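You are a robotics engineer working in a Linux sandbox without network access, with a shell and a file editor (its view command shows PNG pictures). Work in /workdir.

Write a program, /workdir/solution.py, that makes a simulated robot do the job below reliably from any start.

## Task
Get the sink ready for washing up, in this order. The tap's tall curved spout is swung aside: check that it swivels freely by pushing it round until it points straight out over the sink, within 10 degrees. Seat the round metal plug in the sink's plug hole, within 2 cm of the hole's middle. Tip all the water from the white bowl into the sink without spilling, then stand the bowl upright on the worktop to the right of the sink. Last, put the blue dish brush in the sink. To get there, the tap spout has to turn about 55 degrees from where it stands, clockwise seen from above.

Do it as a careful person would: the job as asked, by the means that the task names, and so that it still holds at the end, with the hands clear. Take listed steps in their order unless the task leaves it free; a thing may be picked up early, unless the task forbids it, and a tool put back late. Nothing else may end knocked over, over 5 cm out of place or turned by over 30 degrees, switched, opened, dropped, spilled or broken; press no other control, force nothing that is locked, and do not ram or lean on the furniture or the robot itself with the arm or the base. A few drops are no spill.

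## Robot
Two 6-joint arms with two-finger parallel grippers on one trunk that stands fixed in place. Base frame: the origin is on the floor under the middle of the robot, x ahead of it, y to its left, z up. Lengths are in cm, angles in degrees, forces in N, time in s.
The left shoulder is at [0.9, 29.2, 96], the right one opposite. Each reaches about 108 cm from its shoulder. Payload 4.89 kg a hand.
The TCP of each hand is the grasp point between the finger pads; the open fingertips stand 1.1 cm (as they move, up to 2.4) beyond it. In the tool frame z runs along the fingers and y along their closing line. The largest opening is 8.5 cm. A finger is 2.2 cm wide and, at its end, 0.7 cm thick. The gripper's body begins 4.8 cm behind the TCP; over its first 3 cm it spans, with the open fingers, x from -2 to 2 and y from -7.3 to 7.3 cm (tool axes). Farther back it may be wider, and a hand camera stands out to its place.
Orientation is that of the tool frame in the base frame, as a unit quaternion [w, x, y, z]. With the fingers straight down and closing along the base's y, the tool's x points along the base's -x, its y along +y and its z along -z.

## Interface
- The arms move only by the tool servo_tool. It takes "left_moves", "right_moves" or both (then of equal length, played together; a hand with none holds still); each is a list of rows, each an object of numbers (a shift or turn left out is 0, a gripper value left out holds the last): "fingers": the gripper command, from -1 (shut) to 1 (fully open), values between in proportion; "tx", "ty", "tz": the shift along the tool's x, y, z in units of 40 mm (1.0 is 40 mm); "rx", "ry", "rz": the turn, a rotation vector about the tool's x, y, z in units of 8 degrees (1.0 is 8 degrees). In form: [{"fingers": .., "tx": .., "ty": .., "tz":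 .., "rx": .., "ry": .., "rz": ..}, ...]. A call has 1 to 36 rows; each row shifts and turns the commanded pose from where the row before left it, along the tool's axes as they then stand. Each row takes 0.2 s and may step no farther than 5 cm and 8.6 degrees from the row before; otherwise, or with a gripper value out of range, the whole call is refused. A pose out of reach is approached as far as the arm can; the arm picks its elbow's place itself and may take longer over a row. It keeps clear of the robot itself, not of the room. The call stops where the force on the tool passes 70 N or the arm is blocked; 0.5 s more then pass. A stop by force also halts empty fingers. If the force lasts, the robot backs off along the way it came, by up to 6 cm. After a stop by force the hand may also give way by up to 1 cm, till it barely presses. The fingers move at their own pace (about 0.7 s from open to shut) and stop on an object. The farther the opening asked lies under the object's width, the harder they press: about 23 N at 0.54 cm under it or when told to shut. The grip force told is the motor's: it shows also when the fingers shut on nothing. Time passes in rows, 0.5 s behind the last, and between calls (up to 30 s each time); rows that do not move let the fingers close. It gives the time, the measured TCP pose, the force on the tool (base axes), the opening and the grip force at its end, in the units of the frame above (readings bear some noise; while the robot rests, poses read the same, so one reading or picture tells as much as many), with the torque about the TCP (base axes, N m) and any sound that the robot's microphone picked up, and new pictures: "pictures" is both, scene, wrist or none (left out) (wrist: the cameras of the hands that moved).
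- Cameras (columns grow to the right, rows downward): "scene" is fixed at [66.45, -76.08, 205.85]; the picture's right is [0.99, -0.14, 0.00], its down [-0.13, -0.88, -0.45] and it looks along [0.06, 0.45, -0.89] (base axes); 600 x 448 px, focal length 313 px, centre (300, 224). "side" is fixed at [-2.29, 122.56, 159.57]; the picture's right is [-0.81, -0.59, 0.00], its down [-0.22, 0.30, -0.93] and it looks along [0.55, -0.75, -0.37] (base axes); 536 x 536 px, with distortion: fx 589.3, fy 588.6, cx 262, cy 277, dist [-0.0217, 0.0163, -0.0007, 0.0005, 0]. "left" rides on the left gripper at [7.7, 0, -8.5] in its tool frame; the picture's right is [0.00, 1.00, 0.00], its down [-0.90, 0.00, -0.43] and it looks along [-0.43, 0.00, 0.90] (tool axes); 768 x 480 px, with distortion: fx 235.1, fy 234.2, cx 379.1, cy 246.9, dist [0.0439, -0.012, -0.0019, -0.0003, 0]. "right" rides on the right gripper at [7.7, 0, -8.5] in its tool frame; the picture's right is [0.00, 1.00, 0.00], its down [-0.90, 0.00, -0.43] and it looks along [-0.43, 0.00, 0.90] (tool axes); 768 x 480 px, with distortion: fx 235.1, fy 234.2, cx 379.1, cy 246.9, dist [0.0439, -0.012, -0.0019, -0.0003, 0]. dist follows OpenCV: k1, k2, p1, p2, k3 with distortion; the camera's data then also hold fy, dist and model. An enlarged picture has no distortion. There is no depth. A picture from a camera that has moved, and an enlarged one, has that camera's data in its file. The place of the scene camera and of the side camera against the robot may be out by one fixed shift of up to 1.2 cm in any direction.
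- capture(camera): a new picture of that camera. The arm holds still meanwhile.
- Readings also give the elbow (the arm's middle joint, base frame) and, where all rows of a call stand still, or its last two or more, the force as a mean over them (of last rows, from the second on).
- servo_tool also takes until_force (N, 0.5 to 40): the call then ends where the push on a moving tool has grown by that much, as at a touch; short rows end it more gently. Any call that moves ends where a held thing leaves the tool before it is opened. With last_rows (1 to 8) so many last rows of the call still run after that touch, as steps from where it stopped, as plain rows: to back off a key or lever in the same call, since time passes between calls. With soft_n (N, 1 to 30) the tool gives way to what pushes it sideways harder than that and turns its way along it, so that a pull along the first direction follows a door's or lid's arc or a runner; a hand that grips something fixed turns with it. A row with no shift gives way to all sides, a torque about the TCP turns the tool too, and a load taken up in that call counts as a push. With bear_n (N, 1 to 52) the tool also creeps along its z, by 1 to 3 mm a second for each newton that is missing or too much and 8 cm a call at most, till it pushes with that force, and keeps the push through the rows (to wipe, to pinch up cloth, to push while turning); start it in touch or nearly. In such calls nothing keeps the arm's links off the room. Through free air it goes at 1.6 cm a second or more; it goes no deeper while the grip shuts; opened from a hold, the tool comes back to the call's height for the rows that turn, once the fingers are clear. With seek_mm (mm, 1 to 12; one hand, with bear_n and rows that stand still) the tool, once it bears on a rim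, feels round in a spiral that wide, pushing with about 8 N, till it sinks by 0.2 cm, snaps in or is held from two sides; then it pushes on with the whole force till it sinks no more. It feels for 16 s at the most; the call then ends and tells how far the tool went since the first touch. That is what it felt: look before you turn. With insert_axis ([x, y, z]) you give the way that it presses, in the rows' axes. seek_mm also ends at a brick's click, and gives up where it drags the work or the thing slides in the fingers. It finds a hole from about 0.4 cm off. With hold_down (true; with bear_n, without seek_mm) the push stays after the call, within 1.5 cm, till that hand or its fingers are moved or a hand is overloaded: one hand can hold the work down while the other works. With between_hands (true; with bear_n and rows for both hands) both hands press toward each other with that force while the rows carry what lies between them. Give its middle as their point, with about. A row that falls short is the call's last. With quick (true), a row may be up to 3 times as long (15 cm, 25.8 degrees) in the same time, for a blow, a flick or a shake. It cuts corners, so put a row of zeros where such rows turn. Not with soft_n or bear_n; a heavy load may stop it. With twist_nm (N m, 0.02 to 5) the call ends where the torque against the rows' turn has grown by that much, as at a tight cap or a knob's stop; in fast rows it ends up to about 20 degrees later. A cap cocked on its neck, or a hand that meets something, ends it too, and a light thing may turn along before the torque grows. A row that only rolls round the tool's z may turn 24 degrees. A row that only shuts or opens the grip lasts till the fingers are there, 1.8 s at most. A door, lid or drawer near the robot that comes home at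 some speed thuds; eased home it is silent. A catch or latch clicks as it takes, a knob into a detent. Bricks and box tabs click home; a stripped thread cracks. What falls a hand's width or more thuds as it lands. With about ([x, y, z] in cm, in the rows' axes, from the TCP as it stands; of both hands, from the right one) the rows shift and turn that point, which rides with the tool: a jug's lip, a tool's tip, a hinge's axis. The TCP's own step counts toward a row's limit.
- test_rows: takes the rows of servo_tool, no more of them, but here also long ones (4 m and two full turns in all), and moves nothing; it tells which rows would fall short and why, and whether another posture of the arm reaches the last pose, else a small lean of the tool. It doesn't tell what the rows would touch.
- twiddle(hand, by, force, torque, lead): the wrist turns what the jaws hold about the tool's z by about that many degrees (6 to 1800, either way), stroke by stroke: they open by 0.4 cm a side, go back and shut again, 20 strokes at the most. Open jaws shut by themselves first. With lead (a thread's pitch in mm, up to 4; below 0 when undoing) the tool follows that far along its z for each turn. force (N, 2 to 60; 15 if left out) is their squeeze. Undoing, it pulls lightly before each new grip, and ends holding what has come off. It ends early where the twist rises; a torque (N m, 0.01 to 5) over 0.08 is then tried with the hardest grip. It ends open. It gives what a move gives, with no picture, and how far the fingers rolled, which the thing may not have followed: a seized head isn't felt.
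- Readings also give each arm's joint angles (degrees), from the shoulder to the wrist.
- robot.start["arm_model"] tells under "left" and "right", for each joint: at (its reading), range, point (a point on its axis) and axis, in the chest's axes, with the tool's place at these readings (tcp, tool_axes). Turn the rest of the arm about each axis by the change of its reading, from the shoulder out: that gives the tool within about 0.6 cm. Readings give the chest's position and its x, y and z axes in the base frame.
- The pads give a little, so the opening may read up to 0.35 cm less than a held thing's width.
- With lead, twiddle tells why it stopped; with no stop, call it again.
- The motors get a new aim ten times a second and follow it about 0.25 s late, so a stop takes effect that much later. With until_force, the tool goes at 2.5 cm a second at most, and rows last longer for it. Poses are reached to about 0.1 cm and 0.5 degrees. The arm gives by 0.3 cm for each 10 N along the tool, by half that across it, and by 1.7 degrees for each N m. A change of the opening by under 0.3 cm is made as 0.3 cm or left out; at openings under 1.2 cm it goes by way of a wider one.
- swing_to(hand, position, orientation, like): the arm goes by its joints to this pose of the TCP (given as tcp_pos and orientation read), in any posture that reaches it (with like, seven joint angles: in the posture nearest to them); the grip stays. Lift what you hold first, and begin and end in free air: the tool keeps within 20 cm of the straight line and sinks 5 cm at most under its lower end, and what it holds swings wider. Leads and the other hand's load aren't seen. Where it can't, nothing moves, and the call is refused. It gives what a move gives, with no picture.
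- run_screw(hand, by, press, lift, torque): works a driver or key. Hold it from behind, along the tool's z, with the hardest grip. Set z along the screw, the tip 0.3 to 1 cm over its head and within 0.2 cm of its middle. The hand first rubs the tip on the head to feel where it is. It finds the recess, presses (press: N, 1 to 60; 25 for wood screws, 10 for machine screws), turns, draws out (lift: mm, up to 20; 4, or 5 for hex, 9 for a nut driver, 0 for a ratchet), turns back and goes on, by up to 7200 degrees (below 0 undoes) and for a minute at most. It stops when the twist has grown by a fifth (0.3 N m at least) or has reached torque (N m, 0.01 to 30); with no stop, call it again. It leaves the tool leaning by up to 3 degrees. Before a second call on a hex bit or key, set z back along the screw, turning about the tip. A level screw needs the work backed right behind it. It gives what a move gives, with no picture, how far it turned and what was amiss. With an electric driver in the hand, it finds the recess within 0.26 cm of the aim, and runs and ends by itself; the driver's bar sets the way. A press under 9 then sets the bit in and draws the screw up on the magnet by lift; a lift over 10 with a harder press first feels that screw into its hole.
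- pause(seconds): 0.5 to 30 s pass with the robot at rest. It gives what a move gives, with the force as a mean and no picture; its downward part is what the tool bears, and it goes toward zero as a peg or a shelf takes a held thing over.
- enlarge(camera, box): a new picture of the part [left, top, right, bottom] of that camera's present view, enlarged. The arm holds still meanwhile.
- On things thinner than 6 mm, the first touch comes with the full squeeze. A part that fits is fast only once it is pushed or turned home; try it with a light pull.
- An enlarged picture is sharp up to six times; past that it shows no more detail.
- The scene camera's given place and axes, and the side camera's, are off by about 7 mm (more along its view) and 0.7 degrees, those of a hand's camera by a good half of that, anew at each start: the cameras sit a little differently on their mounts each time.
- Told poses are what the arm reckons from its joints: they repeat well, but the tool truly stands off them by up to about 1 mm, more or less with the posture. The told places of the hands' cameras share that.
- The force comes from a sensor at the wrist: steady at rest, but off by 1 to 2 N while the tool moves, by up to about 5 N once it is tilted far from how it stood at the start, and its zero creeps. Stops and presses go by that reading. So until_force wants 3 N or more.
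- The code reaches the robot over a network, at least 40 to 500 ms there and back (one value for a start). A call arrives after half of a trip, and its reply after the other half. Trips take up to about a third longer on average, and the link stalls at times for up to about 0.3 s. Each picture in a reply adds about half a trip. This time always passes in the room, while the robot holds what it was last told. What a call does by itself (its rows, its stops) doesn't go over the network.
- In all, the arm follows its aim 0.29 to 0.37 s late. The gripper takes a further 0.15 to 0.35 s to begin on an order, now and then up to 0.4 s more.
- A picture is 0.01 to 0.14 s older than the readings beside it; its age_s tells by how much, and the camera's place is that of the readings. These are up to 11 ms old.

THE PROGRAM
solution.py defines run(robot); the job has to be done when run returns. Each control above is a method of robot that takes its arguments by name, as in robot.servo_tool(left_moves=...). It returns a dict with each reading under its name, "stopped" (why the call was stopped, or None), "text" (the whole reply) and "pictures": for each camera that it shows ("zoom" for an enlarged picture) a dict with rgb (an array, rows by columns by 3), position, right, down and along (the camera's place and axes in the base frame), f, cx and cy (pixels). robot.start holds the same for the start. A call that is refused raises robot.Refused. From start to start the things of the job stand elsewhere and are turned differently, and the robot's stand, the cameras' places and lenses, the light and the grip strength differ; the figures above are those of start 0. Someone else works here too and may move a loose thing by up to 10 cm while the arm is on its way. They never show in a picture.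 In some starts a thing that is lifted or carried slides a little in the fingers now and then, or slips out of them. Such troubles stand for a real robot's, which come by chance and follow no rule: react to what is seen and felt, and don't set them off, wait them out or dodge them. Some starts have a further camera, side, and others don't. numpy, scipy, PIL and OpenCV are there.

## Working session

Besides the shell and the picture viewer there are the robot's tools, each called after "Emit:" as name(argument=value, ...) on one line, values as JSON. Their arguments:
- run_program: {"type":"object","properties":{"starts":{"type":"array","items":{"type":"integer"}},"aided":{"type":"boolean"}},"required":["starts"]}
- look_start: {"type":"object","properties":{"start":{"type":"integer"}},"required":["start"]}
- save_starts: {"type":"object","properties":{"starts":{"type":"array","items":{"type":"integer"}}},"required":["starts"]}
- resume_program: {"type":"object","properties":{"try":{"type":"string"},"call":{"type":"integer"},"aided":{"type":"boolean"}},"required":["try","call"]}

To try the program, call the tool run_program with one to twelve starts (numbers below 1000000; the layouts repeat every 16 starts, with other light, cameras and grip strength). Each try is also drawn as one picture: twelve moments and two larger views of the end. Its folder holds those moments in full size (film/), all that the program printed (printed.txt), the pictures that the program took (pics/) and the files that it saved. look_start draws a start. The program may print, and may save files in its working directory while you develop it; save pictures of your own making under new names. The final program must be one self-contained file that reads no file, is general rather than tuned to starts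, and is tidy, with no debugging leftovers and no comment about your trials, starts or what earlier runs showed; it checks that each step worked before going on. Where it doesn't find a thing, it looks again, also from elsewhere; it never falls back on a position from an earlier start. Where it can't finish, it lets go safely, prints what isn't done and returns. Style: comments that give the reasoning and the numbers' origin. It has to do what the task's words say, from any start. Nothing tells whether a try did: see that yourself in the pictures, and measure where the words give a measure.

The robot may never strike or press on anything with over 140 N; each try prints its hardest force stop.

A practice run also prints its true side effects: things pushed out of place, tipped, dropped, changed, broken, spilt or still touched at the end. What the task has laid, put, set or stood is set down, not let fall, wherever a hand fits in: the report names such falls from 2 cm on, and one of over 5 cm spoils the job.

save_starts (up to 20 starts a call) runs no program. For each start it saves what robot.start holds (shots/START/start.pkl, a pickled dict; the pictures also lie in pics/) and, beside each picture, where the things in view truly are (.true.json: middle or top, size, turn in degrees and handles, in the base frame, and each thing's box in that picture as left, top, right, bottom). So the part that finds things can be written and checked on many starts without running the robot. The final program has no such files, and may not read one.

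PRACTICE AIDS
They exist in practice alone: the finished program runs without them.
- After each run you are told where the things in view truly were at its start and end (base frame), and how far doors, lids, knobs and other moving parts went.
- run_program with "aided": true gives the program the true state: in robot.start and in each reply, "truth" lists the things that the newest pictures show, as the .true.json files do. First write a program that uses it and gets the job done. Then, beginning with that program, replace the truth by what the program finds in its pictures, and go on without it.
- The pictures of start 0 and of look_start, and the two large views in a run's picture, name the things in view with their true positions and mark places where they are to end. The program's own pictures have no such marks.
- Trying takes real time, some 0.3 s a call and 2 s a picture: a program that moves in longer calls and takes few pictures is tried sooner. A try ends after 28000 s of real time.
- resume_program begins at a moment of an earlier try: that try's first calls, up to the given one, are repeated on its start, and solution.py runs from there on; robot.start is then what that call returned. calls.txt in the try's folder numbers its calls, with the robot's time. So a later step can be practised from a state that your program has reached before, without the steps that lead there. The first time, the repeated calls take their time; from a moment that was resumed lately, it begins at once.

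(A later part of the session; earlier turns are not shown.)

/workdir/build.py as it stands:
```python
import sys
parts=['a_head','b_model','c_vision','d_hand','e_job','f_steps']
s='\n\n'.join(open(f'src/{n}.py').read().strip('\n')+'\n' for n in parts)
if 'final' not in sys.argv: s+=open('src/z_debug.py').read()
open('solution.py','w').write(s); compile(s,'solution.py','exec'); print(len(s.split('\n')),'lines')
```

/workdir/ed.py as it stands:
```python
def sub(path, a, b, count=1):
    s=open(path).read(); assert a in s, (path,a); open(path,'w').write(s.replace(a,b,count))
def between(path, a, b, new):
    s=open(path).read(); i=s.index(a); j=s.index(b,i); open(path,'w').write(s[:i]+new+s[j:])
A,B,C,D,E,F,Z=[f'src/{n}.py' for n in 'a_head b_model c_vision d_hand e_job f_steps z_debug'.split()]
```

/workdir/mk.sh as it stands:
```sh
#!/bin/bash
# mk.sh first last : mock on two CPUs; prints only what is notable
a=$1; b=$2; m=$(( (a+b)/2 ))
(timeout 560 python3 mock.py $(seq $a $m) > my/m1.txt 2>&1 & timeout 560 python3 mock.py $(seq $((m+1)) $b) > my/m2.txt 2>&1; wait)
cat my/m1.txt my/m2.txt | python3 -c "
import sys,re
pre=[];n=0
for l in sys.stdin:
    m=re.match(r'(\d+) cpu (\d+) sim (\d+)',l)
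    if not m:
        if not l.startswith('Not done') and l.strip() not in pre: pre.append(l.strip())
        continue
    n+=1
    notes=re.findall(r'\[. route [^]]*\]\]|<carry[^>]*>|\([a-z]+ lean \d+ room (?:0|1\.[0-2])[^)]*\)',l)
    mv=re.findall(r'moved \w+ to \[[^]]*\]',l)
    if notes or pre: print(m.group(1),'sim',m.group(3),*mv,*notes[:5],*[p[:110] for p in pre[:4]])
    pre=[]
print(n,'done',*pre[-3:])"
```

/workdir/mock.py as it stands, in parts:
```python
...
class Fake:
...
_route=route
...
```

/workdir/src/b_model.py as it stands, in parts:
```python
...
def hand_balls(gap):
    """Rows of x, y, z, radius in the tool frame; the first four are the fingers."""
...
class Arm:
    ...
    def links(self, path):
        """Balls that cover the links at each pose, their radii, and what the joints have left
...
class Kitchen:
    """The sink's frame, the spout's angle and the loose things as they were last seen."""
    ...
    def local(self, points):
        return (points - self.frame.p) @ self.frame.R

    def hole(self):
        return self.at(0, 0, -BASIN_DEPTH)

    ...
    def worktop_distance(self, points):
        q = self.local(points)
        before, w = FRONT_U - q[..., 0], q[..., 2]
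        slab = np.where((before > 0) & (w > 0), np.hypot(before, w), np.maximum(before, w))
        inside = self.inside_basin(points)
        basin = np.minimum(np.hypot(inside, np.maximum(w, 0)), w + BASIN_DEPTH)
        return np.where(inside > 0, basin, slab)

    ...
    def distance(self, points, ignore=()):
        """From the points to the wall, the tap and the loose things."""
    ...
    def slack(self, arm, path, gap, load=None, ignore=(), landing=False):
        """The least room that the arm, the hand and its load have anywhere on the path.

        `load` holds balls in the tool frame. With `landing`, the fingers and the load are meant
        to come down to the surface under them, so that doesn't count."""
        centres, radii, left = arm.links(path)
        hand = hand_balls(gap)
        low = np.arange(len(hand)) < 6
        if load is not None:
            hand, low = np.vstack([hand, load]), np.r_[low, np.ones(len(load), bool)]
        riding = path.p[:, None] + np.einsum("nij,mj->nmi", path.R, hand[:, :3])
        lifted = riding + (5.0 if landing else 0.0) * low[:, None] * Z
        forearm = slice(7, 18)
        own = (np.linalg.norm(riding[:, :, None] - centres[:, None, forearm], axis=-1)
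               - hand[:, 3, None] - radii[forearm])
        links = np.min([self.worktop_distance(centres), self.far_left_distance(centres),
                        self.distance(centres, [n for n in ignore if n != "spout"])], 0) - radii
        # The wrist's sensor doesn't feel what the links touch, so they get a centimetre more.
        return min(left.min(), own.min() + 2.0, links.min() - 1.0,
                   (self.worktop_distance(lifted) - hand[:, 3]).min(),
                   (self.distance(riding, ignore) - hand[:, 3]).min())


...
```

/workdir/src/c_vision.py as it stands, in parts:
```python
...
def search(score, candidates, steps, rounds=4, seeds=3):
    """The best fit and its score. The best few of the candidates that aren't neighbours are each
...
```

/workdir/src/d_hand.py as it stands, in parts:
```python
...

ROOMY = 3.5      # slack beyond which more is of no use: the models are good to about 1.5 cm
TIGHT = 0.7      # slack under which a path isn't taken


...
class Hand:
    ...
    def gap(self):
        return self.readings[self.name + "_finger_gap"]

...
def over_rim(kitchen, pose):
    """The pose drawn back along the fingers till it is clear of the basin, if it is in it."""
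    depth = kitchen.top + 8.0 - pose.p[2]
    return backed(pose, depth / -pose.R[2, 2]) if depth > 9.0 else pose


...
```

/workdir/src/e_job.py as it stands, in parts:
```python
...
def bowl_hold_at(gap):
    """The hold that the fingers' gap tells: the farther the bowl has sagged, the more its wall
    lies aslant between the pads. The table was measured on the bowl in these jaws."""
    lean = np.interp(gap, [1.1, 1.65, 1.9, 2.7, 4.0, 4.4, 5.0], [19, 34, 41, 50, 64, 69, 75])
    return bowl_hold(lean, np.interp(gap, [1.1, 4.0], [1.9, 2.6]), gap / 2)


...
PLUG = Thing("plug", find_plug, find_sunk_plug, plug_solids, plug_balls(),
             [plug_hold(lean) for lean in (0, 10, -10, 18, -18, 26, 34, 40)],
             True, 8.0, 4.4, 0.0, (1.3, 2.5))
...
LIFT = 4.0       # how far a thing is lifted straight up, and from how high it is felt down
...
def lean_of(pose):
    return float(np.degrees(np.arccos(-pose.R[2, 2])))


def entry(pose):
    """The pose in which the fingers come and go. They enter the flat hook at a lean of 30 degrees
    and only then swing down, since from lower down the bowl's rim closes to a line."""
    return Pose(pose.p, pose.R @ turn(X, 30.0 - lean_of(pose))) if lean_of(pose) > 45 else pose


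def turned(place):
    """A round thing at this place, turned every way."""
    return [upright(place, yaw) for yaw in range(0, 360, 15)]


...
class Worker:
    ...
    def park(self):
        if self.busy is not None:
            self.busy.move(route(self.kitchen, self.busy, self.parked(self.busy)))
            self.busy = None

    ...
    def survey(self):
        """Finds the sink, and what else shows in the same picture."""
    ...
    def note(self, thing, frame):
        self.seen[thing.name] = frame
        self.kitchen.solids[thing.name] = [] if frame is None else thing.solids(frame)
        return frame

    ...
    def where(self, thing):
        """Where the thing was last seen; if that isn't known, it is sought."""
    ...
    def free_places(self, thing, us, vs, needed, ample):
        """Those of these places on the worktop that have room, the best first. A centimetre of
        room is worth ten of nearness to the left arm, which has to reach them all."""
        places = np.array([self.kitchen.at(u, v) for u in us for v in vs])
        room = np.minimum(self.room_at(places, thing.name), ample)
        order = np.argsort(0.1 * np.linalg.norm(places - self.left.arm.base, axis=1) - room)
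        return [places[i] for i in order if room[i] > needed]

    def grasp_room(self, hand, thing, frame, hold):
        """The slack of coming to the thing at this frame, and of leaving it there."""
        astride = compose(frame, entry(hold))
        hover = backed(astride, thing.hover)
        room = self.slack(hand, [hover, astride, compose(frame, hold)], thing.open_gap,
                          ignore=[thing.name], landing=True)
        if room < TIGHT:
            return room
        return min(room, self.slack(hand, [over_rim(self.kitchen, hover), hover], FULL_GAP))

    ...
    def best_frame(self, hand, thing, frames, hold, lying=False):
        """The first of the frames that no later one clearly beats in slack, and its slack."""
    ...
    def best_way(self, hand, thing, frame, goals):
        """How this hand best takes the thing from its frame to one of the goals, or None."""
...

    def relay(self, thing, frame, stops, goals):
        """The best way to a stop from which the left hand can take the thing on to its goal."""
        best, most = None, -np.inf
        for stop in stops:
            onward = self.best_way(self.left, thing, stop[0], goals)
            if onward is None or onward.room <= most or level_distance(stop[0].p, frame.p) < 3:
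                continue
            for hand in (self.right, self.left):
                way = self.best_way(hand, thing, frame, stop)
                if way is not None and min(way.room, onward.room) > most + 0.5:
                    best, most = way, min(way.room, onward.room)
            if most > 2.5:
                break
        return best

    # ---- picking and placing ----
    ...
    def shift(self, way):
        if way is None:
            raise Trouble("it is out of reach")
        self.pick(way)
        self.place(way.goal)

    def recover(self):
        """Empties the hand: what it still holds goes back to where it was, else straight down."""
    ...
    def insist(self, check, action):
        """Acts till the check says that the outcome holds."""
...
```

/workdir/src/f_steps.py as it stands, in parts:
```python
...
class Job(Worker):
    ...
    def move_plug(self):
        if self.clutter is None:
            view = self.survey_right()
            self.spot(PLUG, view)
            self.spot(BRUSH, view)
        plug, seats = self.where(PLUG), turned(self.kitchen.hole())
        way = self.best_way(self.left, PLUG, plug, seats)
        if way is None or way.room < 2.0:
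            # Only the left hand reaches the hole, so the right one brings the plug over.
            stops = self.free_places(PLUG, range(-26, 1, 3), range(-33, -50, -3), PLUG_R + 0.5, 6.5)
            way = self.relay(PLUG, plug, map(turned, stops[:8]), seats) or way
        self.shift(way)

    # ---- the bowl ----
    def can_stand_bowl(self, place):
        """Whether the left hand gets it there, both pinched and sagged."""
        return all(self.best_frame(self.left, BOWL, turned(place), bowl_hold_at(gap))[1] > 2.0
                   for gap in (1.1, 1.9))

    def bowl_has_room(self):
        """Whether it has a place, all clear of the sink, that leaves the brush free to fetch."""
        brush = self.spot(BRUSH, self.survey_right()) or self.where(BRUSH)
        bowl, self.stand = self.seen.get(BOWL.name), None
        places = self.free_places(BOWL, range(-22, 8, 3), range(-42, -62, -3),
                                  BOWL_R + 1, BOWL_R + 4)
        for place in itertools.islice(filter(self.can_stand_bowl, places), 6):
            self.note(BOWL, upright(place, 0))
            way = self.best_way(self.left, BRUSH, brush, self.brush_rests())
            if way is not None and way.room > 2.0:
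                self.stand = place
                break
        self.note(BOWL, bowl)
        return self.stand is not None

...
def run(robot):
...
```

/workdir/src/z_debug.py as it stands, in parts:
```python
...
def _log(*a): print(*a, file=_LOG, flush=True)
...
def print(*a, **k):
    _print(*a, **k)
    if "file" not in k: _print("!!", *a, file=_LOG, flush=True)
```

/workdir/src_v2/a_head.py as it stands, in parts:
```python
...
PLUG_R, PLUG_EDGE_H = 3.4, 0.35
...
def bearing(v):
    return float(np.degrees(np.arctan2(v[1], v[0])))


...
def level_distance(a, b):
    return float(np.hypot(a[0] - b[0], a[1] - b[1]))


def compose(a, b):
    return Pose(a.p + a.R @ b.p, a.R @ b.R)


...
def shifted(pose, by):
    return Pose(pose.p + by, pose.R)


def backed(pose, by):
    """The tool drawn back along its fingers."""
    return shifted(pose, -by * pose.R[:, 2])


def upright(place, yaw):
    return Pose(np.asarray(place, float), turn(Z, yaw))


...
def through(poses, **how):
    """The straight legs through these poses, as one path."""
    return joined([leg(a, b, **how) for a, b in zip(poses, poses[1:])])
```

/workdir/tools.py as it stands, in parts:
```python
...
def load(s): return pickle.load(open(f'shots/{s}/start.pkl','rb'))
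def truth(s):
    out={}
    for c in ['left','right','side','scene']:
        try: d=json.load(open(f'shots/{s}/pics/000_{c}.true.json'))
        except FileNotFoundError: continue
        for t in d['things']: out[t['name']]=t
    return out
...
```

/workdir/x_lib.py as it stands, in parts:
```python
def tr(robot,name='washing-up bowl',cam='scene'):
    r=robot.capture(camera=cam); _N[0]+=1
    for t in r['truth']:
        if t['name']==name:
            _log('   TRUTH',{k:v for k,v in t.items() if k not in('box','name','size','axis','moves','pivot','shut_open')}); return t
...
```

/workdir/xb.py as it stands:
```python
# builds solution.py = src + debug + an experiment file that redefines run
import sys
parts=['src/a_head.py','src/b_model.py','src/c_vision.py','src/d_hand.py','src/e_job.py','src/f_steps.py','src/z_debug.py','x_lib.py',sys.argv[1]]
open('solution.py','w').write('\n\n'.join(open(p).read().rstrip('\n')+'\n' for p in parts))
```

```bash
cd /workdir && cat > t8.py <<'EOF'
import sys
sys.argv=sys.argv[:1]
src=open('mock.py').read().split('for n in')[0] if False else None
from tools import load,truth
exec('\n\n'.join(open(f'/workdir/src/{n}.py').read() for n in ['a_head','b_model','c_vision','d_hand','e_job','f_steps']))
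np.set_printoptions(precision=1,suppress=True,linewidth=200)
class R: pass
for n in (0,2,3,6):
    r=R(); r.start=load(n); T=truth(n); job=Job(r); k=job.kitchen=Kitchen(upright(np.array(T['kitchen sink plug hole']['top'])+17*Z,0)); k.spout=[0]
    print('start',n,k.frame.p)
    for hold in PLUG.holds:
        f,room=job.best_frame(job.left,PLUG,turned(k.hole()),hold)
        g=compose(f,hold); path=through([over_rim(k,backed(g,8)),g],step=5.); c,rad,left=job.left.arm.links(path)
        a=(k.worktop_distance(c)-rad).min(0); b=(k.distance(c)-rad).min(0)
        print(f' lean {lean_of(hold):.0f} yaw {bearing(f.R[:,0]):.0f} room {room:.1f} joints {left.min():.1f} top {a.min():.1f}@{a.argmin()} things {b.min():.1f}@{b.argmin()}')
EOF
python3 t8.py
```

```text
start 0 [87.3 25.  91. ]
 lean 0 yaw 0 room -5.0 joints 9.5 top 7.9@17 things -4.0@26
 lean 10 yaw 0 room -1.6 joints 26.0 top 4.4@22 things 2.2@26
 lean 10 yaw -60 room -1.9 joints -1.9 top 10.3@17 things -0.2@25
 lean 18 yaw -45 room 1.7 joints 25.2 top 2.7@22 things 6.5@27
 lean 18 yaw -120 room -1.9 joints 12.3 top 4.4@22 things 6.3@27
 lean 26 yaw -75 room 2.0 joints 17.4 top 3.1@16 things 10.5@26
 lean 34 yaw -75 room 0.2 joints 16.1 top 1.2@16 things 14.8@27
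 lean 40 yaw 75 room -0.4 joints 2.0 top 1.4@22 things 8.9@17
start 2 [87.3 15.  91. ]
 lean 0 yaw -15 room -5.0 joints 4.6 top 7.4@17 things -4.0@26
 lean 10 yaw -15 room -1.6 joints 21.4 top 4.5@22 things 2.1@26
 lean 10 yaw 60 room -1.9 joints 0.4 top 6.8@17 things 0.1@26
 lean 18 yaw 45 room 2.0 joints 16.8 top 3.4@22 things 6.5@27
 lean 18 yaw -150 room -1.6 joints 7.3 top 2.3@22 things 6.7@27
 lean 26 yaw -105 room 2.0 joints 2.1 top 5.0@16 things 9.6@25
 lean 34 yaw -75 room -0.6 joints 17.9 top 0.4@16 things 14.8@27
 lean 40 yaw -90 room -1.1 joints 13.2 top 0.8@16 things 17.4@27
start 3 [87.3 25.  91. ]
 lean 0 yaw 0 room -5.0 joints 9.5 top 7.9@17 things -4.0@26
 lean 10 yaw 0 room -1.6 joints 25.9 top 4.4@22 things 2.2@26
 lean 10 yaw -60 room -1.9 joints -1.9 top 10.3@17 things -0.2@25
 lean 18 yaw -45 room 1.7 joints 25.2 top 2.7@22 things 6.5@27
 lean 18 yaw -120 room -1.9 joints 12.3 top 4.4@22 things 6.3@27
 lean 26 yaw -75 room 2.0 joints 17.4 top 3.1@16 things 10.5@26
 lean 34 yaw -75 room 0.2 joints 16.1 top 1.2@16 things 14.8@27
 lean 40 yaw 75 room -0.4 joints 1.9 top 1.4@22 things 8.9@17
start 6 [92.3 20.  91. ]
 lean 0 yaw 0 room -5.0 joints -1.9 top 7.6@17 things -4.0@26
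 lean 10 yaw 0 room -1.6 joints 14.4 top 4.4@22 things 2.2@26
 lean 10 yaw 90 room -1.7 joints 1.6 top 6.1@17 things 0.9@26
 lean 18 yaw 45 room 2.0 joints 12.4 top 3.1@22 things 6.5@27
 lean 18 yaw -120 room -1.9 joints 4.8 top 4.6@22 things 6.3@27
 lean 26 yaw -75 room 1.7 joints 16.1 top 2.7@16 things 10.6@26
 lean 34 yaw -75 room -0.2 joints 17.2 top 0.8@16 things 14.8@27
 lean 40 yaw -90 room -1.1 joints 3.1 top 1.2@16 things 17.4@27
```

```bash
cd /workdir && python3 - <<'EOF'
from ed import *
sub(D,"""ROOMY = 3.5      # slack beyond which more is of no use: the models are good to about 1.5 cm
TIGHT = 0.7      # slack under which a path isn't taken
""","""# Slack, as Kitchen.slack gives it. The sink and the things are located to about 0.5 cm.
TIGHT = 0.7      # under this a path isn't taken
FAIR = 1.5       # over this no detour is worth its while
ROOMY = 3.5      # beyond this more is of no use
""")
sub(E,'''    def relay(self, thing, frame, stops, goals):
        """The best way to a stop from which the left hand can take the thing on to its goal."""
        best, most = None, -np.inf
        for stop in stops:
            onward = self.best_way(self.left, thing, stop[0], goals)
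            if onward is None or onward.room <= most or level_distance(stop[0].p, frame.p) < 3:
                continue
            for hand in (self.right, self.left):
                way = self.best_way(hand, thing, frame, stop)
                if way is not None and min(way.room, onward.room) > most + 0.5:
                    best, most = way, min(way.room, onward.room)
            if most > 2.5:
                break
        return best
''','''    def relay(self, thing, frame, stops, goals, direct=None):
        """The best way to a stop from which the left hand can take the thing on to its goal,
        unless the direct way is about as good."""
        best, most = direct, -np.inf if direct is None else direct.room
        for stop in stops:
            if most > FAIR:
                break
            onward = self.best_way(self.left, thing, stop[0], goals)
            if onward is None or onward.room <= most or level_distance(stop[0].p, frame.p) < 3:
                continue
            for hand in (self.right, self.left):
                way = self.best_way(hand, thing, frame, stop)
                if way is not None and min(way.room, onward.room) > most + 0.5:
                    best, most = way, min(way.room, onward.room)
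        return best
''')
sub(F,'''        way = self.best_way(self.left, PLUG, plug, seats)
        if way is None or way.room < 2.0:
            # Only the left hand reaches the hole, so the right one brings the plug over.
            stops = self.free_places(PLUG, range(-26, 1, 3), range(-33, -50, -3), PLUG_R + 0.5, 6.5)
            way = self.relay(PLUG, plug, map(turned, stops[:8]), seats) or way
        self.shift(way)
''','''        # Only the left hand reaches the hole, so the right one may have to bring the plug over.
        stops = self.free_places(PLUG, range(-26, 1, 3), range(-33, -50, -3), PLUG_R + 0.5, 6.5)
        self.shift(self.relay(PLUG, plug, map(turned, stops[:8]), seats,
                              direct=self.best_way(self.left, PLUG, plug, seats)))
''')
sub(F,"turned(place), bowl_hold_at(gap))[1] > 2.0","turned(place), bowl_hold_at(gap))[1] > FAIR")
sub(F,"way is not None and way.room > 2.0:","way is not None and way.room > FAIR:")
EOF
python3 build.py; ./mk.sh 0 15; grep -o "^[0-9]* cpu [0-9]*\|([a-z]* lean[^)]*)" my/m1.txt my/m2.txt | cut -d: -f2 | sed 's/ lean//; s/ room//' | tr '\n' ' '; tail -22 mock.py
```

```text
1584 lines
5 sim 399 [l route 0.9 to [-0.3 -0.3 -9.4]]
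9 sim 394 [l route -0.3 to [-0.2  0.6 -9.5]]
14 sim 394 <carry 62 cm>
16 done
0 cpu 3 (plug 10 3.5) (plug 18 1.9) (brush 0 3.5) (bowl 64 2.0) (brush 0 3.4) 1 cpu 2 (plug 18 2.1) (brush 0 3.5) (bowl 64 2.0) (brush 0 3.4) 2 cpu 3 (plug 0 3.5) (plug 18 2.1) (bowl 64 2.0) (brush 0 3.4) 3 cpu 2 (plug 18 1.7) (brush 0 3.5) (bowl 64 2.1) (brush 0 3.4) 4 cpu 3 (plug 10 3.1) (plug 18 2.1) (bowl 64 2.0) (brush 24 2.3) 5 cpu 2 (plug 18 2.1) (brush 0 3.5) (bowl 64 3.2) (brush 0 3.4) 6 cpu 4 (plug 0 3.5) (plug 18 1.5) (brush 0 3.5) (bowl 64 2.0) (brush 0 3.4) 7 cpu 4 (plug 0 3.5) (plug 18 2.1) (bowl 64 2.6) (brush 12 2.8) 8 cpu 4 (plug 18 3.3) (plug 18 2.1) (bowl 64 2.0) (brush 24 2.2) 9 cpu 10 (plug 26 1.5) (brush 0 3.5) (bowl 64 3.5) (brush 0 3.4) 10 cpu 4 (plug 0 3.5) (plug 18 2.1) (bowl 64 2.0) (brush 12 1.9) 11 cpu 5 (plug 10 3.5) (plug 18 2.1) (brush 0 3.5) (bowl 64 2.0) (brush 0 3.4) 12 cpu 4 (plug 10 3.3) (plug 18 2.1) (brush 0 3.5) (bowl 64 2.0) (brush 0 3.4) 13 cpu 4 (plug 0 3.2) (plug 18 2.1) (bowl 64 2.0) (brush 0 1.7) 14 cpu 2 (plug 18 2.1) (brush 0 3.5) (bowl 64 3.4) (brush 0 3.4) 15 cpu 4 (plug 0 3.4) (plug 18 2.1) (bowl 64 3.5) (brush 24 2.0)     if near is not None and level_distance(f.p,near)>within: return None
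    return self.note(thing,upright(f.p,0) if thing.round else f)
Job.spot=spot
_route=route
def route(k,h,g,**how):
    p=_route(k,h,g,**how); sl=k.slack(h.arm,p,h.gap(),h.load)
    L=np.linalg.norm(np.diff(p.p,axis=0),axis=1).sum()
    if h.load is not None and h.gap()>3 and L>50: F.log.append(f'<carry {L:.0f} cm>')
    if sl<1.5: F.log.append(f'[{h.name[0]} route {sl:.1f} to {k.local(g.p)}]')
    return p
_pick=Job.pick
def pick(self,way): F.log.append(f'({way.thing.name} lean {np.degrees(np.arccos(-way.hold.R[2,2])):.0f} room {way.room:.1f})'); return _pick(self,way)
Job.pick=pick
_bp=Job.best_pour
def bp(self,*a):
    r=_bp(self,*a); F.log.append(f'pour{r} {self.slack(self.left,self.pour_path(*r,np.linspace(20,POURED_LEAN,9)),1.1):.1f}'); return r
Job.best_pour=bp
if __name__=='__main__':
    seeds=[int(a) for a in sys.argv[1:]] or range(16)
    for n in seeds:
        F=Fake(n%16,np.random.default_rng(n) if n>15 else None); F.looks=0; t=time.process_time(); run(F)
        print(n,f'cpu {time.process_time()-t:.0f} sim {F.t:.0f} calls {F.calls} looks {F.looks}',' '.join(F.log),flush=True)
```

```bash
cd /workdir && python3 - <<'EOF'
from ed import *
sub(B,"""        lifted = riding + (5.0 if landing else 0.0) * low[:, None] * Z
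""","""        lift = np.maximum(path.p[:, 2].min() + 5.0 - path.p[:, 2], 0) * landing
        lifted = riding + np.outer(lift, low)[..., None] * Z
""")
sub(B,"""to come down to the surface under them, so that doesn't count.\"\"\"""","""to come down to the surface under them, so the last 5 cm of that don't count.\"\"\"""")
EOF
python3 build.py; ./mk.sh 0 15; grep "^9 \|^5 " my/m1.txt my/m2.txt | cut -c1-400
```

```text
1585 lines
5 sim 399 [l route 0.9 to [-0.3 -0.3 -9.4]]
9 sim 394 [l route -0.3 to [-0.2  0.6 -9.5]]
14 sim 394 <carry 62 cm>
16 done
my/m1.txt:5 cpu 2 sim 399 calls 100 looks 23 r:spout->-1 (plug lean 18 room 2.1) [l route 0.9 to [-0.3 -0.3 -9.4]] l:plug->[-0.  0.] (brush lean 0 room 3.5) r:brush->[-29.5 -14. ] pour(-95, -11.0, 13.0) 3.3 (bowl lean 64 room 3.2) l:bowl->[-19. -42.] (brush lean 0 room 3.4) l:brush->[-9.5 -0. ]
my/m2.txt:9 cpu 11 sim 394 calls 100 looks 23 r:spout->1 (plug lean 26 room 1.5) [l route -0.3 to [-0.2  0.6 -9.5]] l:plug->[ 0. -0.] (brush lean 0 room 3.5) r:brush->[-29.5 -14. ] pour(-95, -11.0, 11.0) 3.2 (bowl lean 64 room 3.5) l:bowl->[-19. -42.] (brush lean 0 room 3.4) l:brush->[-9.5  0. ]
```

```bash
cd /workdir && cat > t9.py <<'EOF'
import sys
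src=open('mock.py').read().split("if __name__")[0]; exec(src)
_r2=route
def route(k,h,g,**how):
    p=_route(k,h,g,**how); sl=k.slack(h.arm,p,h.gap(),h.load)
    if sl<1.2:
        c,rad,left=h.arm.links(p); a=k.worktop_distance(c)-rad; b=k.distance(c)-rad
        hand=hand_balls(h.gap()); hand=hand if h.load is None else np.vstack([hand,h.load]); r=p.p[:,None]+np.einsum("nij,mj->nmi",p.R,hand[:,:3])
        d=k.worktop_distance(r)-hand[:,3]; e=k.distance(r)-hand[:,3]
        print('slack',sl,len(p.p),'from',k.local(p.p[0]),'joints',left.min().round(1),left.argmin(),*[(n,x.min().round(1),tuple(map(int,np.unravel_index(x.argmin(),x.shape)))) for n,x in zip(('armtop','armthings','handtop','handthings'),(a,b,d,e))])
    return p
for n in map(int,sys.argv[1:]):
    F=Fake(n%16,np.random.default_rng(n) if n>15 else None); F.looks=0; run(F)
EOF
python3 t9.py 5 9
```

```text
slack 0.9008186742368594 48 from [ -3.9 -34.9   7.6] joints 0.9 0 ('armtop', np.float64(7.0), (47, 22)) ('armthings', np.float64(5.4), (45, 27)) ('handtop', np.float64(4.0), (0, 17)) ('handthings', np.float64(2.0), (34, 16))
slack -0.302903034474582 64 from [-10.6 -43.3   7.5] joints -0.3 0 ('armtop', np.float64(6.7), (63, 16)) ('armthings', np.float64(6.1), (33, 26)) ('handtop', np.float64(3.7), (56, 14)) ('handthings', np.float64(1.6), (38, 16))
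```

```bash
cd /workdir && python3 - <<'EOF'
from ed import *
sub(E,"""        astride = compose(frame, entry(hold))
        hover = backed(astride, thing.hover)
        room = self.slack(hand, [hover, astride, compose(frame, hold)], thing.open_gap,
                          ignore=[thing.name], landing=True)
""","""        astride, grasp = compose(frame, entry(hold)), compose(frame, hold)
        hover = backed(astride, thing.hover)
        room = self.slack(hand, [hover, astride, grasp, shifted(grasp, LIFT * Z)], thing.open_gap,
                          ignore=[thing.name], landing=True)
""")
EOF
python3 build.py; ./mk.sh 0 15; ./mk.sh 16 63
```

```text
1585 lines
14 sim 394 <carry 62 cm>
16 done
17 sim 363 moved brush to [-22.4 -52.    0. ] [l route 1.1 to [-9.5 -0.5 -9.9]]
30 sim 393 moved plug to [ -9.6 -39.4   0. ] <carry 62 cm>
35 sim 409 moved plug to [  3.6 -35.8   0. ] [r route 0.6 to [-26.8 -36.2   7.4]]
48 done
```

```bash
cd /workdir && for s in 6 14 4 13; do grep "15.0}" runs/023_start$s/log.txt | cut -c1-150; done; cat > x15.py <<'EOF'
def run(robot):
    job=Job(robot); job.survey()
    job.insist(job.spout_is_straight, job.push_spout)
    job.insist(job.plug_is_seated, job.move_plug)
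    k=job.kitchen
    for du,dv in OFFS:
        _log('==== offset',du,dv)
        try:
            way=job.best_way(job.left,PLUG,job.where(PLUG),turned(k.hole()+k.frame.R@[du,dv,0]))
            if way is None: _log('==== no way there'); continue
            job.shift(way); t=tr(robot,'plug','left')
            job.note(PLUG,None)
            job.insist(job.plug_is_seated, job.move_plug); tr(robot,'plug','left')
        except (Trouble,Upset) as e:
            _log('==== FAIL',e); job.recover()
    job.park()
OFFS=[(1.0,0),(0,1.5),(-2.0,0),(-3,-3),(-8,8),(-10,-12),(3,10)]
EOF
python3 xb.py x15.py
```

```text
    #15 t=55 r rows=34 {'until_force': 15.0} at=[ 93.7  17.6 114.8] e=0.09/0.2 F=[4.3, -1.9, 1.6] gap=0.0 gf=16.2  
    #14 t=53 r rows=33 {'until_force': 15.0} at=[ 89.3  18.1 114.6] e=0.17/0.1 F=[1.8, 3.8, 2.0] gap=0.0 gf=13.3  
    #14 t=54 r rows=34 {'until_force': 15.0} at=[ 89.3  17.9 114.4] e=0.06/0.2 F=[3.7, 0.6, 1.7] gap=0.0 gf=33.6  
    #14 t=54 r rows=33 {'until_force': 15.0} at=[ 89.2  17.7 114.6] e=0.12/0.2 F=[0.1, -0.1, 2.2] gap=0.0 gf=34.1  
```

Emit:
run_program(starts=[1,14], aided=true)

```text
start 1: the program ran to its end; ended at 1214 s after 385 calls; force stops 0; side effects: none; picture: runs/026_start1/film.png
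truly, at the start (base frame, cm): tap spout middle [103.3, 13.6, 118.2], turned to 55.0 degrees (shut 0.0, open 60.0); plug middle [73.9, -17.5, 92.3], turned -50.0 degrees; kitchen sink plug hole top [87.3, 20.0, 74.0], turned -90.0 degrees; washing-up bowl middle [89.4, 63.9, 95.2], turned 111.0 degrees; sink bowl middle [84.5, 20.0, 75.2], turned -90.0 degrees; right worktop top [83.8, -47.3, 91.0], turned -90.0 degrees; dish brush middle [69.5, -30.2, 93.0], turned -4.0 degrees; sink bowl inside top [84.3, 20.0, 74.0], turned -90.0 degrees
truly, at the end (base frame, cm): tap spout middle [100.0, 19.9, 118.2], turned to 0.6 degrees (shut 0.0, open 60.0); plug middle [87.2, 19.7, 75.3], turned 69.0 degrees; kitchen sink plug hole top [87.3, 20.0, 74.0], turned -90.0 degrees; washing-up bowl middle [89.4, 63.9, 95.2], turned 111.0 degrees; sink bowl middle [84.5, 20.0, 75.2], turned -90.0 degrees; right worktop top [83.8, -47.3, 91.0], turned -90.0 degrees; dish brush middle [69.5, -30.2, 93.0], turned -4.0 degrees; sink bowl inside top [84.3, 20.0, 74.0], turned -90.0 degrees
truly, parts that move: tap spout turns from 0 (shut) to 60 (open) degrees: 55 at the start, 0.6 to 55 on the way, 0.6 at the end; tap lever turns from 0 (shut) to 40 (open) degrees: -0 at the start, -0 to -0 on the way, -0 at the end; top drawer slides from 0 (shut) to 475 (open) mm: 0 at the start, 0 to 0 on the way, 0 at the end; left sink cupboard door turns from 0 (shut) to 94 (open) degrees: 0 at the start, 0 to 0 on the way, 0 at the end; right sink cupboard door turns from 0 (shut) to 94 (open) degrees: 0 at the start, 0 to 0 on the way, 0 at the end

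start 14: the program ran to its end; ended at 1246 s after 393 calls; force stops 0; side effects: none; picture: runs/026_start14/film.png
truly, at the start (base frame, cm): tap spout middle [103.3, 13.6, 118.2], turned to 55.0 degrees (shut 0.0, open 60.0); plug middle [72.2, -23.0, 92.3], turned 13.0 degrees; kitchen sink plug hole top [87.3, 20.0, 74.0], turned -90.0 degrees; washing-up bowl middle [61.1, 57.4, 95.2], turned -102.0 degrees; sink bowl middle [84.5, 20.0, 75.2], turned -90.0 degrees; right worktop top [83.8, -47.3, 91.0], turned -90.0 degrees; dish brush middle [67.0, -38.8, 93.0], turned 164.0 degrees; sink bowl inside top [84.3, 20.0, 74.0], turned -90.0 degrees
truly, at the end (base frame, cm): tap spout middle [100.0, 20.1, 118.2], turned to -1.0 degrees (shut 0.0, open 60.0); plug middle [87.2, 19.9, 75.3], turned -66.0 degrees; kitchen sink plug hole top [87.3, 20.0, 74.0], turned -90.0 degrees; washing-up bowl middle [61.1, 57.4, 95.2], turned -102.0 degrees; sink bowl middle [84.5, 20.0, 75.2], turned -90.0 degrees; right worktop top [83.8, -47.3, 91.0], turned -90.0 degrees; dish brush middle [67.0, -38.8, 93.0], turned 164.0 degrees; sink bowl inside top [84.3, 20.0, 74.0], turned -90.0 degrees
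truly, parts that move: tap spout turns from 0 (shut) to 60 (open) degrees: 55 at the start, -1 to 55 on the way, -1 at the end; tap lever turns from 0 (shut) to 40 (open) degrees: -0 at the start, -0 to -0 on the way, -0 at the end; top drawer slides from 0 (shut) to 475 (open) mm: 0 at the start, 0 to 0 on the way, 0 at the end; second drawer slides from 0 (shut) to 475 (open) mm: 0 at the start, 0 to 0 on the way, 0 at the end; left sink cupboard door turns from 0 (shut) to 94 (open) degrees: 0 at the start, 0 to 0 on the way, 0 at the end; right sink cupboard door turns from 0 (shut) to 94 (open) degrees: 0 at the start, 0 to 0 on the way, 0 at the end
```

```bash
cd /workdir && for s in 1 14; do awk '/==== offset/{f=1} f' runs/026_start$s/log.txt | grep -E "====|TRUTH|seal_share|!!|spot plug" | sed -E 's/ +/ /g; s/seal_share view[0-9]* \[[^]]*\] -> /seal /; s/ q=\[\] 0.0s//; s/spot plug view[0-9]* (\[[^]]*\])? ?-> /spot /; s/ [0-9.]*s$//; s/TRUTH \{.centre.: //; s/, .yaw.: [-0-9.]*//; s/, .(held|touched|box).*//' | cut -c1-70 | tr '\n' ';' | sed 's/====/\n/g'; echo; done
```

```text
 offset 1.0 0; spot <[87.58 19.96 74. ] 0> q=[0.96]; spot <[88.32 19.61 74. ] 0> q=[0.0, 0.94]; [88.1, 19.8, 75.3], 'tilt': 0, 'foot_top_z': [74.0, 76.7], 'handles':; seal 0.30; spot None q=[0.48]; spot None q=[0.5]; spot None q=[0.39]; spot None q=[0.43]; spot <[88.18 19.61 74. ] 0> q=[0.38, 0.88]; spot <[88.18 19.51 74. ] 0> q=[0.0, 0.94]; spot <[87.28 19.76 74. ] 0> q=[0.99]; seal 0.00; [87.2, 19.9, 75.3], 'tilt': 0, 'foot_top_z': [74.0, 76.7], 'handles':;
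 offset 0 1.5; spot <[87.52 19.76 74. ] 0> q=[0.98]; spot <[86.48 21.41 74. ] 0> q=[0.9]; [87.1, 21.3, 75.3], 'tilt': 0, 'foot_top_z': [74.0, 76.7], 'handles':; seal 0.35; spot None q=[0.47]; spot None q=[0.5]; spot None q=[0.4]; spot None q=[0.44]; spot <[87.13 21.21 74. ] 0> q=[0.38, 0.95]; spot <[86.68 21.46 74. ] 0> q=[0.87]; spot <[87.42 19.81 74. ] 0> q=[0.99]; seal 0.00; [87.3, 20.0, 75.3], 'tilt': 0, 'foot_top_z': [74.0, 76.7], 'handles':;
 offset -2.0 0; spot <[87.53 19.76 74. ] 0> q=[0.98]; spot <[85.53 19.81 74. ] 0> q=[0.92]; [85.3, 19.9, 75.3], 'tilt': 0, 'foot_top_z': [74.0, 76.7], 'handles':; seal 0.38; spot None q=[0.45]; spot None q=[0.5]; spot None q=[0.39]; spot None q=[0.43]; spot <[85.68 20.36 74. ] 0> q=[0.4, 0.76]; spot <[85.38 19.86 74. ] 0> q=[0.94]; spot <[87.28 19.71 74. ] 0> q=[0.99]; seal 0.00; [87.1, 19.8, 75.3], 'tilt': 0, 'foot_top_z': [74.0, 76.7], 'handles':;
 offset -3 -3; spot <[87.48 19.76 74. ] 0> q=[0.95]; spot <[84.28 16.31 74. ] 0> q=[0.9]; [84.1, 16.6, 75.3], 'tilt': 0, 'foot_top_z': [74.0, 76.7], 'handles':; seal 0.72; spot None q=[0.48]; spot None q=[0.51]; spot None q=[0.36]; spot None q=[0.44]; spot <[83.98 16.31 74. ] 0> q=[0.39, 0.92]; spot <[84.12 16.61 74. ] 0> q=[0.91]; spot <[87.22 19.66 74. ] 0> q=[0.98]; seal 0.00; [87.1, 19.8, 75.3], 'tilt': 0, 'foot_top_z': [74.0, 76.7], 'handles':;
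 offset -8 8; spot <[87.48 19.71 74. ] 0> q=[0.95]; spot <[79.38 27.61 74. ] 0> q=[0.0, 0.79]; [79.2, 27.7, 75.3], 'tilt': 0, 'foot_top_z': [74.0, 76.7], 'handles':; seal 1.00; spot None q=[0.48]; spot None q=[0.52]; spot None q=[0.37]; spot None q=[0.43]; spot <[79.28 27.61 74. ] 0> q=[0.39, 0.94]; spot <[79.38 27.56 74. ] 0> q=[0.0, 0.76]; spot <[87.43 19.91 74. ] 0> q=[0.99]; seal 0.00; [87.4, 19.9, 75.3], 'tilt': 0, 'foot_top_z': [74.0, 76.7], 'handles':;
 offset -10 -12; spot <[87.63 19.86 74. ] 0> q=[0.99]; spot <[77.13 8.26 74. ] 0> q=[0.0, 0.79]; [77.2, 8.2, 75.3], 'tilt': 0, 'foot_top_z': [74.0, 76.7], 'handles': ; seal 1.00; spot None q=[0.48]; spot None q=[0.51]; spot None q=[0.38]; spot None q=[0.42]; spot <[77.13 7.86 74. ] 0> q=[0.39, 0.88]; spot <[77.13 8.21 74. ] 0> q=[0.0, 0.79]; spot <[87.32 19.61 74. ] 0> q=[0.97]; seal 0.00; [87.2, 19.7, 75.3], 'tilt': 0, 'foot_top_z': [74.0, 76.7], 'handles':;
 offset 3 10; spot <[87.48 19.66 74. ] 0> q=[0.98]; spot <[90.28 29.66 74. ] 0> q=[0.0, 0.92]; [90.1, 29.7, 75.3], 'tilt': 0, 'foot_top_z': [74.0, 76.7], 'handles':; seal 1.00; spot None q=[0.45]; spot None q=[0.5]; spot None q=[0.36]; spot None q=[0.43]; spot <[90.02 29.46 74. ] 0> q=[0.39, 0.96]; spot <[90.22 29.66 74. ] 0> q=[0.0, 0.85]; spot <[87.28 19.61 74. ] 0> q=[0.98]; seal 0.00; [87.2, 19.7, 75.3], 'tilt': 0, 'foot_top_z': [74.0, 76.7], 'handles':;

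 offset 1.0 0; spot <[87.63 20.02 74. ] 0> q=[0.96]; spot <[88.43 19.93 74. ] 0> q=[0.0, 0.9]; [88.3, 20.0, 75.3], 'tilt': 0, 'foot_top_z': [74.0, 76.7], 'handles':; seal 0.30; spot None q=[0.46]; spot None q=[0.5]; spot None q=[0.43]; spot None q=[0.43]; spot <[88.43 19.88 74. ] 0> q=[0.41, 0.86]; spot <[87.83 19.88 74. ] 0> q=[0.0, 0.92]; spot <[87.68 20.08 74. ] 0> q=[0.98]; seal 0.00; [87.4, 20.1, 75.3], 'tilt': 0, 'foot_top_z': [74.0, 76.7], 'handles':;
 offset 0 1.5; spot <[87.73 20.03 74. ] 0> q=[0.97]; spot <[87.07 21.63 74. ] 0> q=[0.81]; [87.3, 21.4, 75.3], 'tilt': 0, 'foot_top_z': [74.0, 76.7], 'handles':; seal 0.35; spot None q=[0.48]; spot None q=[0.5]; spot None q=[0.44]; spot None q=[0.45]; spot <[87.32 21.52 74. ] 0> q=[0.43, 0.92]; spot <[87.27 21.47 74. ] 0> q=[0.87]; spot <[87.68 19.97 74. ] 0> q=[0.98]; seal 0.00; [87.5, 20.0, 75.3], 'tilt': 0, 'foot_top_z': [74.0, 76.7], 'handles':;
 offset -2.0 0; spot <[87.68 19.92 74. ] 0> q=[0.97]; spot <[85.53 19.86 74. ] 0> q=[0.89]; [85.4, 19.8, 75.3], 'tilt': 0, 'foot_top_z': [74.0, 76.7], 'handles':; seal 0.40; spot None q=[0.48]; spot None q=[0.48]; spot None q=[0.43]; spot None q=[0.43]; spot <[85.83 20.41 74. ] 0> q=[0.42, 0.73]; spot <[85.83 19.81 74. ] 0> q=[0.84]; spot <[87.63 20.13 74. ] 0> q=[0.99]; seal 0.00; [87.5, 20.2, 75.3], 'tilt': 0, 'foot_top_z': [74.0, 76.7], 'handles':;
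 offset -3 -3; spot <[87.58 20.23 74. ] 0> q=[0.96]; spot <[84.55 16.95 74. ] 0> q=[0.85]; [84.3, 16.8, 75.3], 'tilt': 0, 'foot_top_z': [74.0, 76.7], 'handles':; seal 0.70; spot None q=[0.46]; spot None q=[0.48]; spot None q=[0.45]; spot None q=[0.44]; spot <[84.4 16.66 74. ] 0> q=[0.42, 0.88]; spot <[84.4 17.26 74. ] 0> q=[0.75]; spot <[87.53 20.08 74. ] 0> q=[0.97]; seal 0.00; [87.5, 20.1, 75.3], 'tilt': 0, 'foot_top_z': [74.0, 76.7], 'handles':;
 offset -8 8; spot <[87.73 19.97 74. ] 0> q=[0.97]; spot <[79.53 27.82 74. ] 0> q=[0.0, 0.73]; [79.3, 27.7, 75.3], 'tilt': 0, 'foot_top_z': [74.0, 76.7], 'handles':; seal 1.00; spot None q=[0.49]; spot None q=[0.5]; spot None q=[0.44]; spot None q=[0.45]; spot <[79.38 27.67 74. ] 0> q=[0.42, 0.93]; spot <[79.73 27.47 74. ] 0> q=[0.0, 0.79]; spot <[87.63 20.03 74. ] 0> q=[0.98]; seal 0.00; [87.4, 20.1, 75.3], 'tilt': 0, 'foot_top_z': [74.0, 76.7], 'handles':;
 offset -10 -12; spot <[87.73 19.98 74. ] 0> q=[0.97]; spot <[77.5 8.51 74. ] 0> q=[0.0, 0.67]; [77.6, 7.9, 75.3], 'tilt': 0, 'foot_top_z': [74.0, 76.7], 'handles': ; seal 1.00; spot None q=[0.46]; spot None q=[0.49]; spot None q=[0.43]; spot None q=[0.44]; spot <[77.71 7.66 74. ] 0> q=[0.41, 0.82]; spot <[77.51 7.81 74. ] 0> q=[0.0, 0.75]; spot <[87.48 19.78 74. ] 0> q=[0.97]; seal 0.00; [87.3, 19.8, 75.3], 'tilt': 0, 'foot_top_z': [74.0, 76.7], 'handles':;
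 offset 3 10; spot <[87.63 19.88 74. ] 0> q=[0.97]; spot <[90.07 29.35 74. ] 0> q=[0.0, 0.79]; [90.0, 29.9, 75.3], 'tilt': 0, 'foot_top_z': [74.0, 76.7], 'handles':; seal 1.00; spot None q=[0.48]; spot None q=[0.47]; spot None q=[0.44]; spot None q=[0.46]; spot <[90.07 29.84 74. ] 0> q=[0.42, 0.89]; spot <[90.22 29.9 74. ] 0> q=[0.0, 0.89]; spot <[87.38 19.82 74. ] 0> q=[0.97]; seal 0.00; [87.2, 19.9, 75.3], 'tilt': 0, 'foot_top_z': [74.0, 76.7], 'handles':;
```

```bash
cd /workdir && python3 build.py && cp -r src src_v3 && cat > ev.py <<'EOF'
# notable events per run: retries, arm contacts, hard forces
import sys,re,glob
for run in sorted(glob.glob('runs/'+sys.argv[1]+'_*'),key=lambda r:int(r.split('start')[1])):
    t=open(run+'/log.txt').read(); out=[]
    m=re.findall(r'the \w+ \w+ leant on something, up to \d+ N|hardest press[^N]*N',t)
    if m: out.append(m[-1])
    for l in t.split('\n'):
        if 'SHORT' in l and 'force on the tool changed' not in l and 'left the tool' not in l: out.append(l.strip()[:200])
        x=re.search(r'gf=[\d.]+ +(?:SHORT)? *(.*)',l)
        if x and re.search('heard|sound|thud|click|spil',x.group(1)): out.append(l.split()[0]+' '+x.group(1)[:50])
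    if out: print(run[5:],*out[:6],sep='\n   ')
EOF
python3 ev.py 023
```

```text
1585 lines
023_start2
   hardest press of base, trunk or arm so far: 79 N
   #98 t=344 l rows=19 {'until_force': 5.0} at=[85.  54.8 97.1] e=2.99/0.6 F=[2.6, -1.5, -7.0] gap=3.83 gf=12.2 SHORT the left forearm leant on something, up to 80 N hardest press of base, trunk or arm s
```

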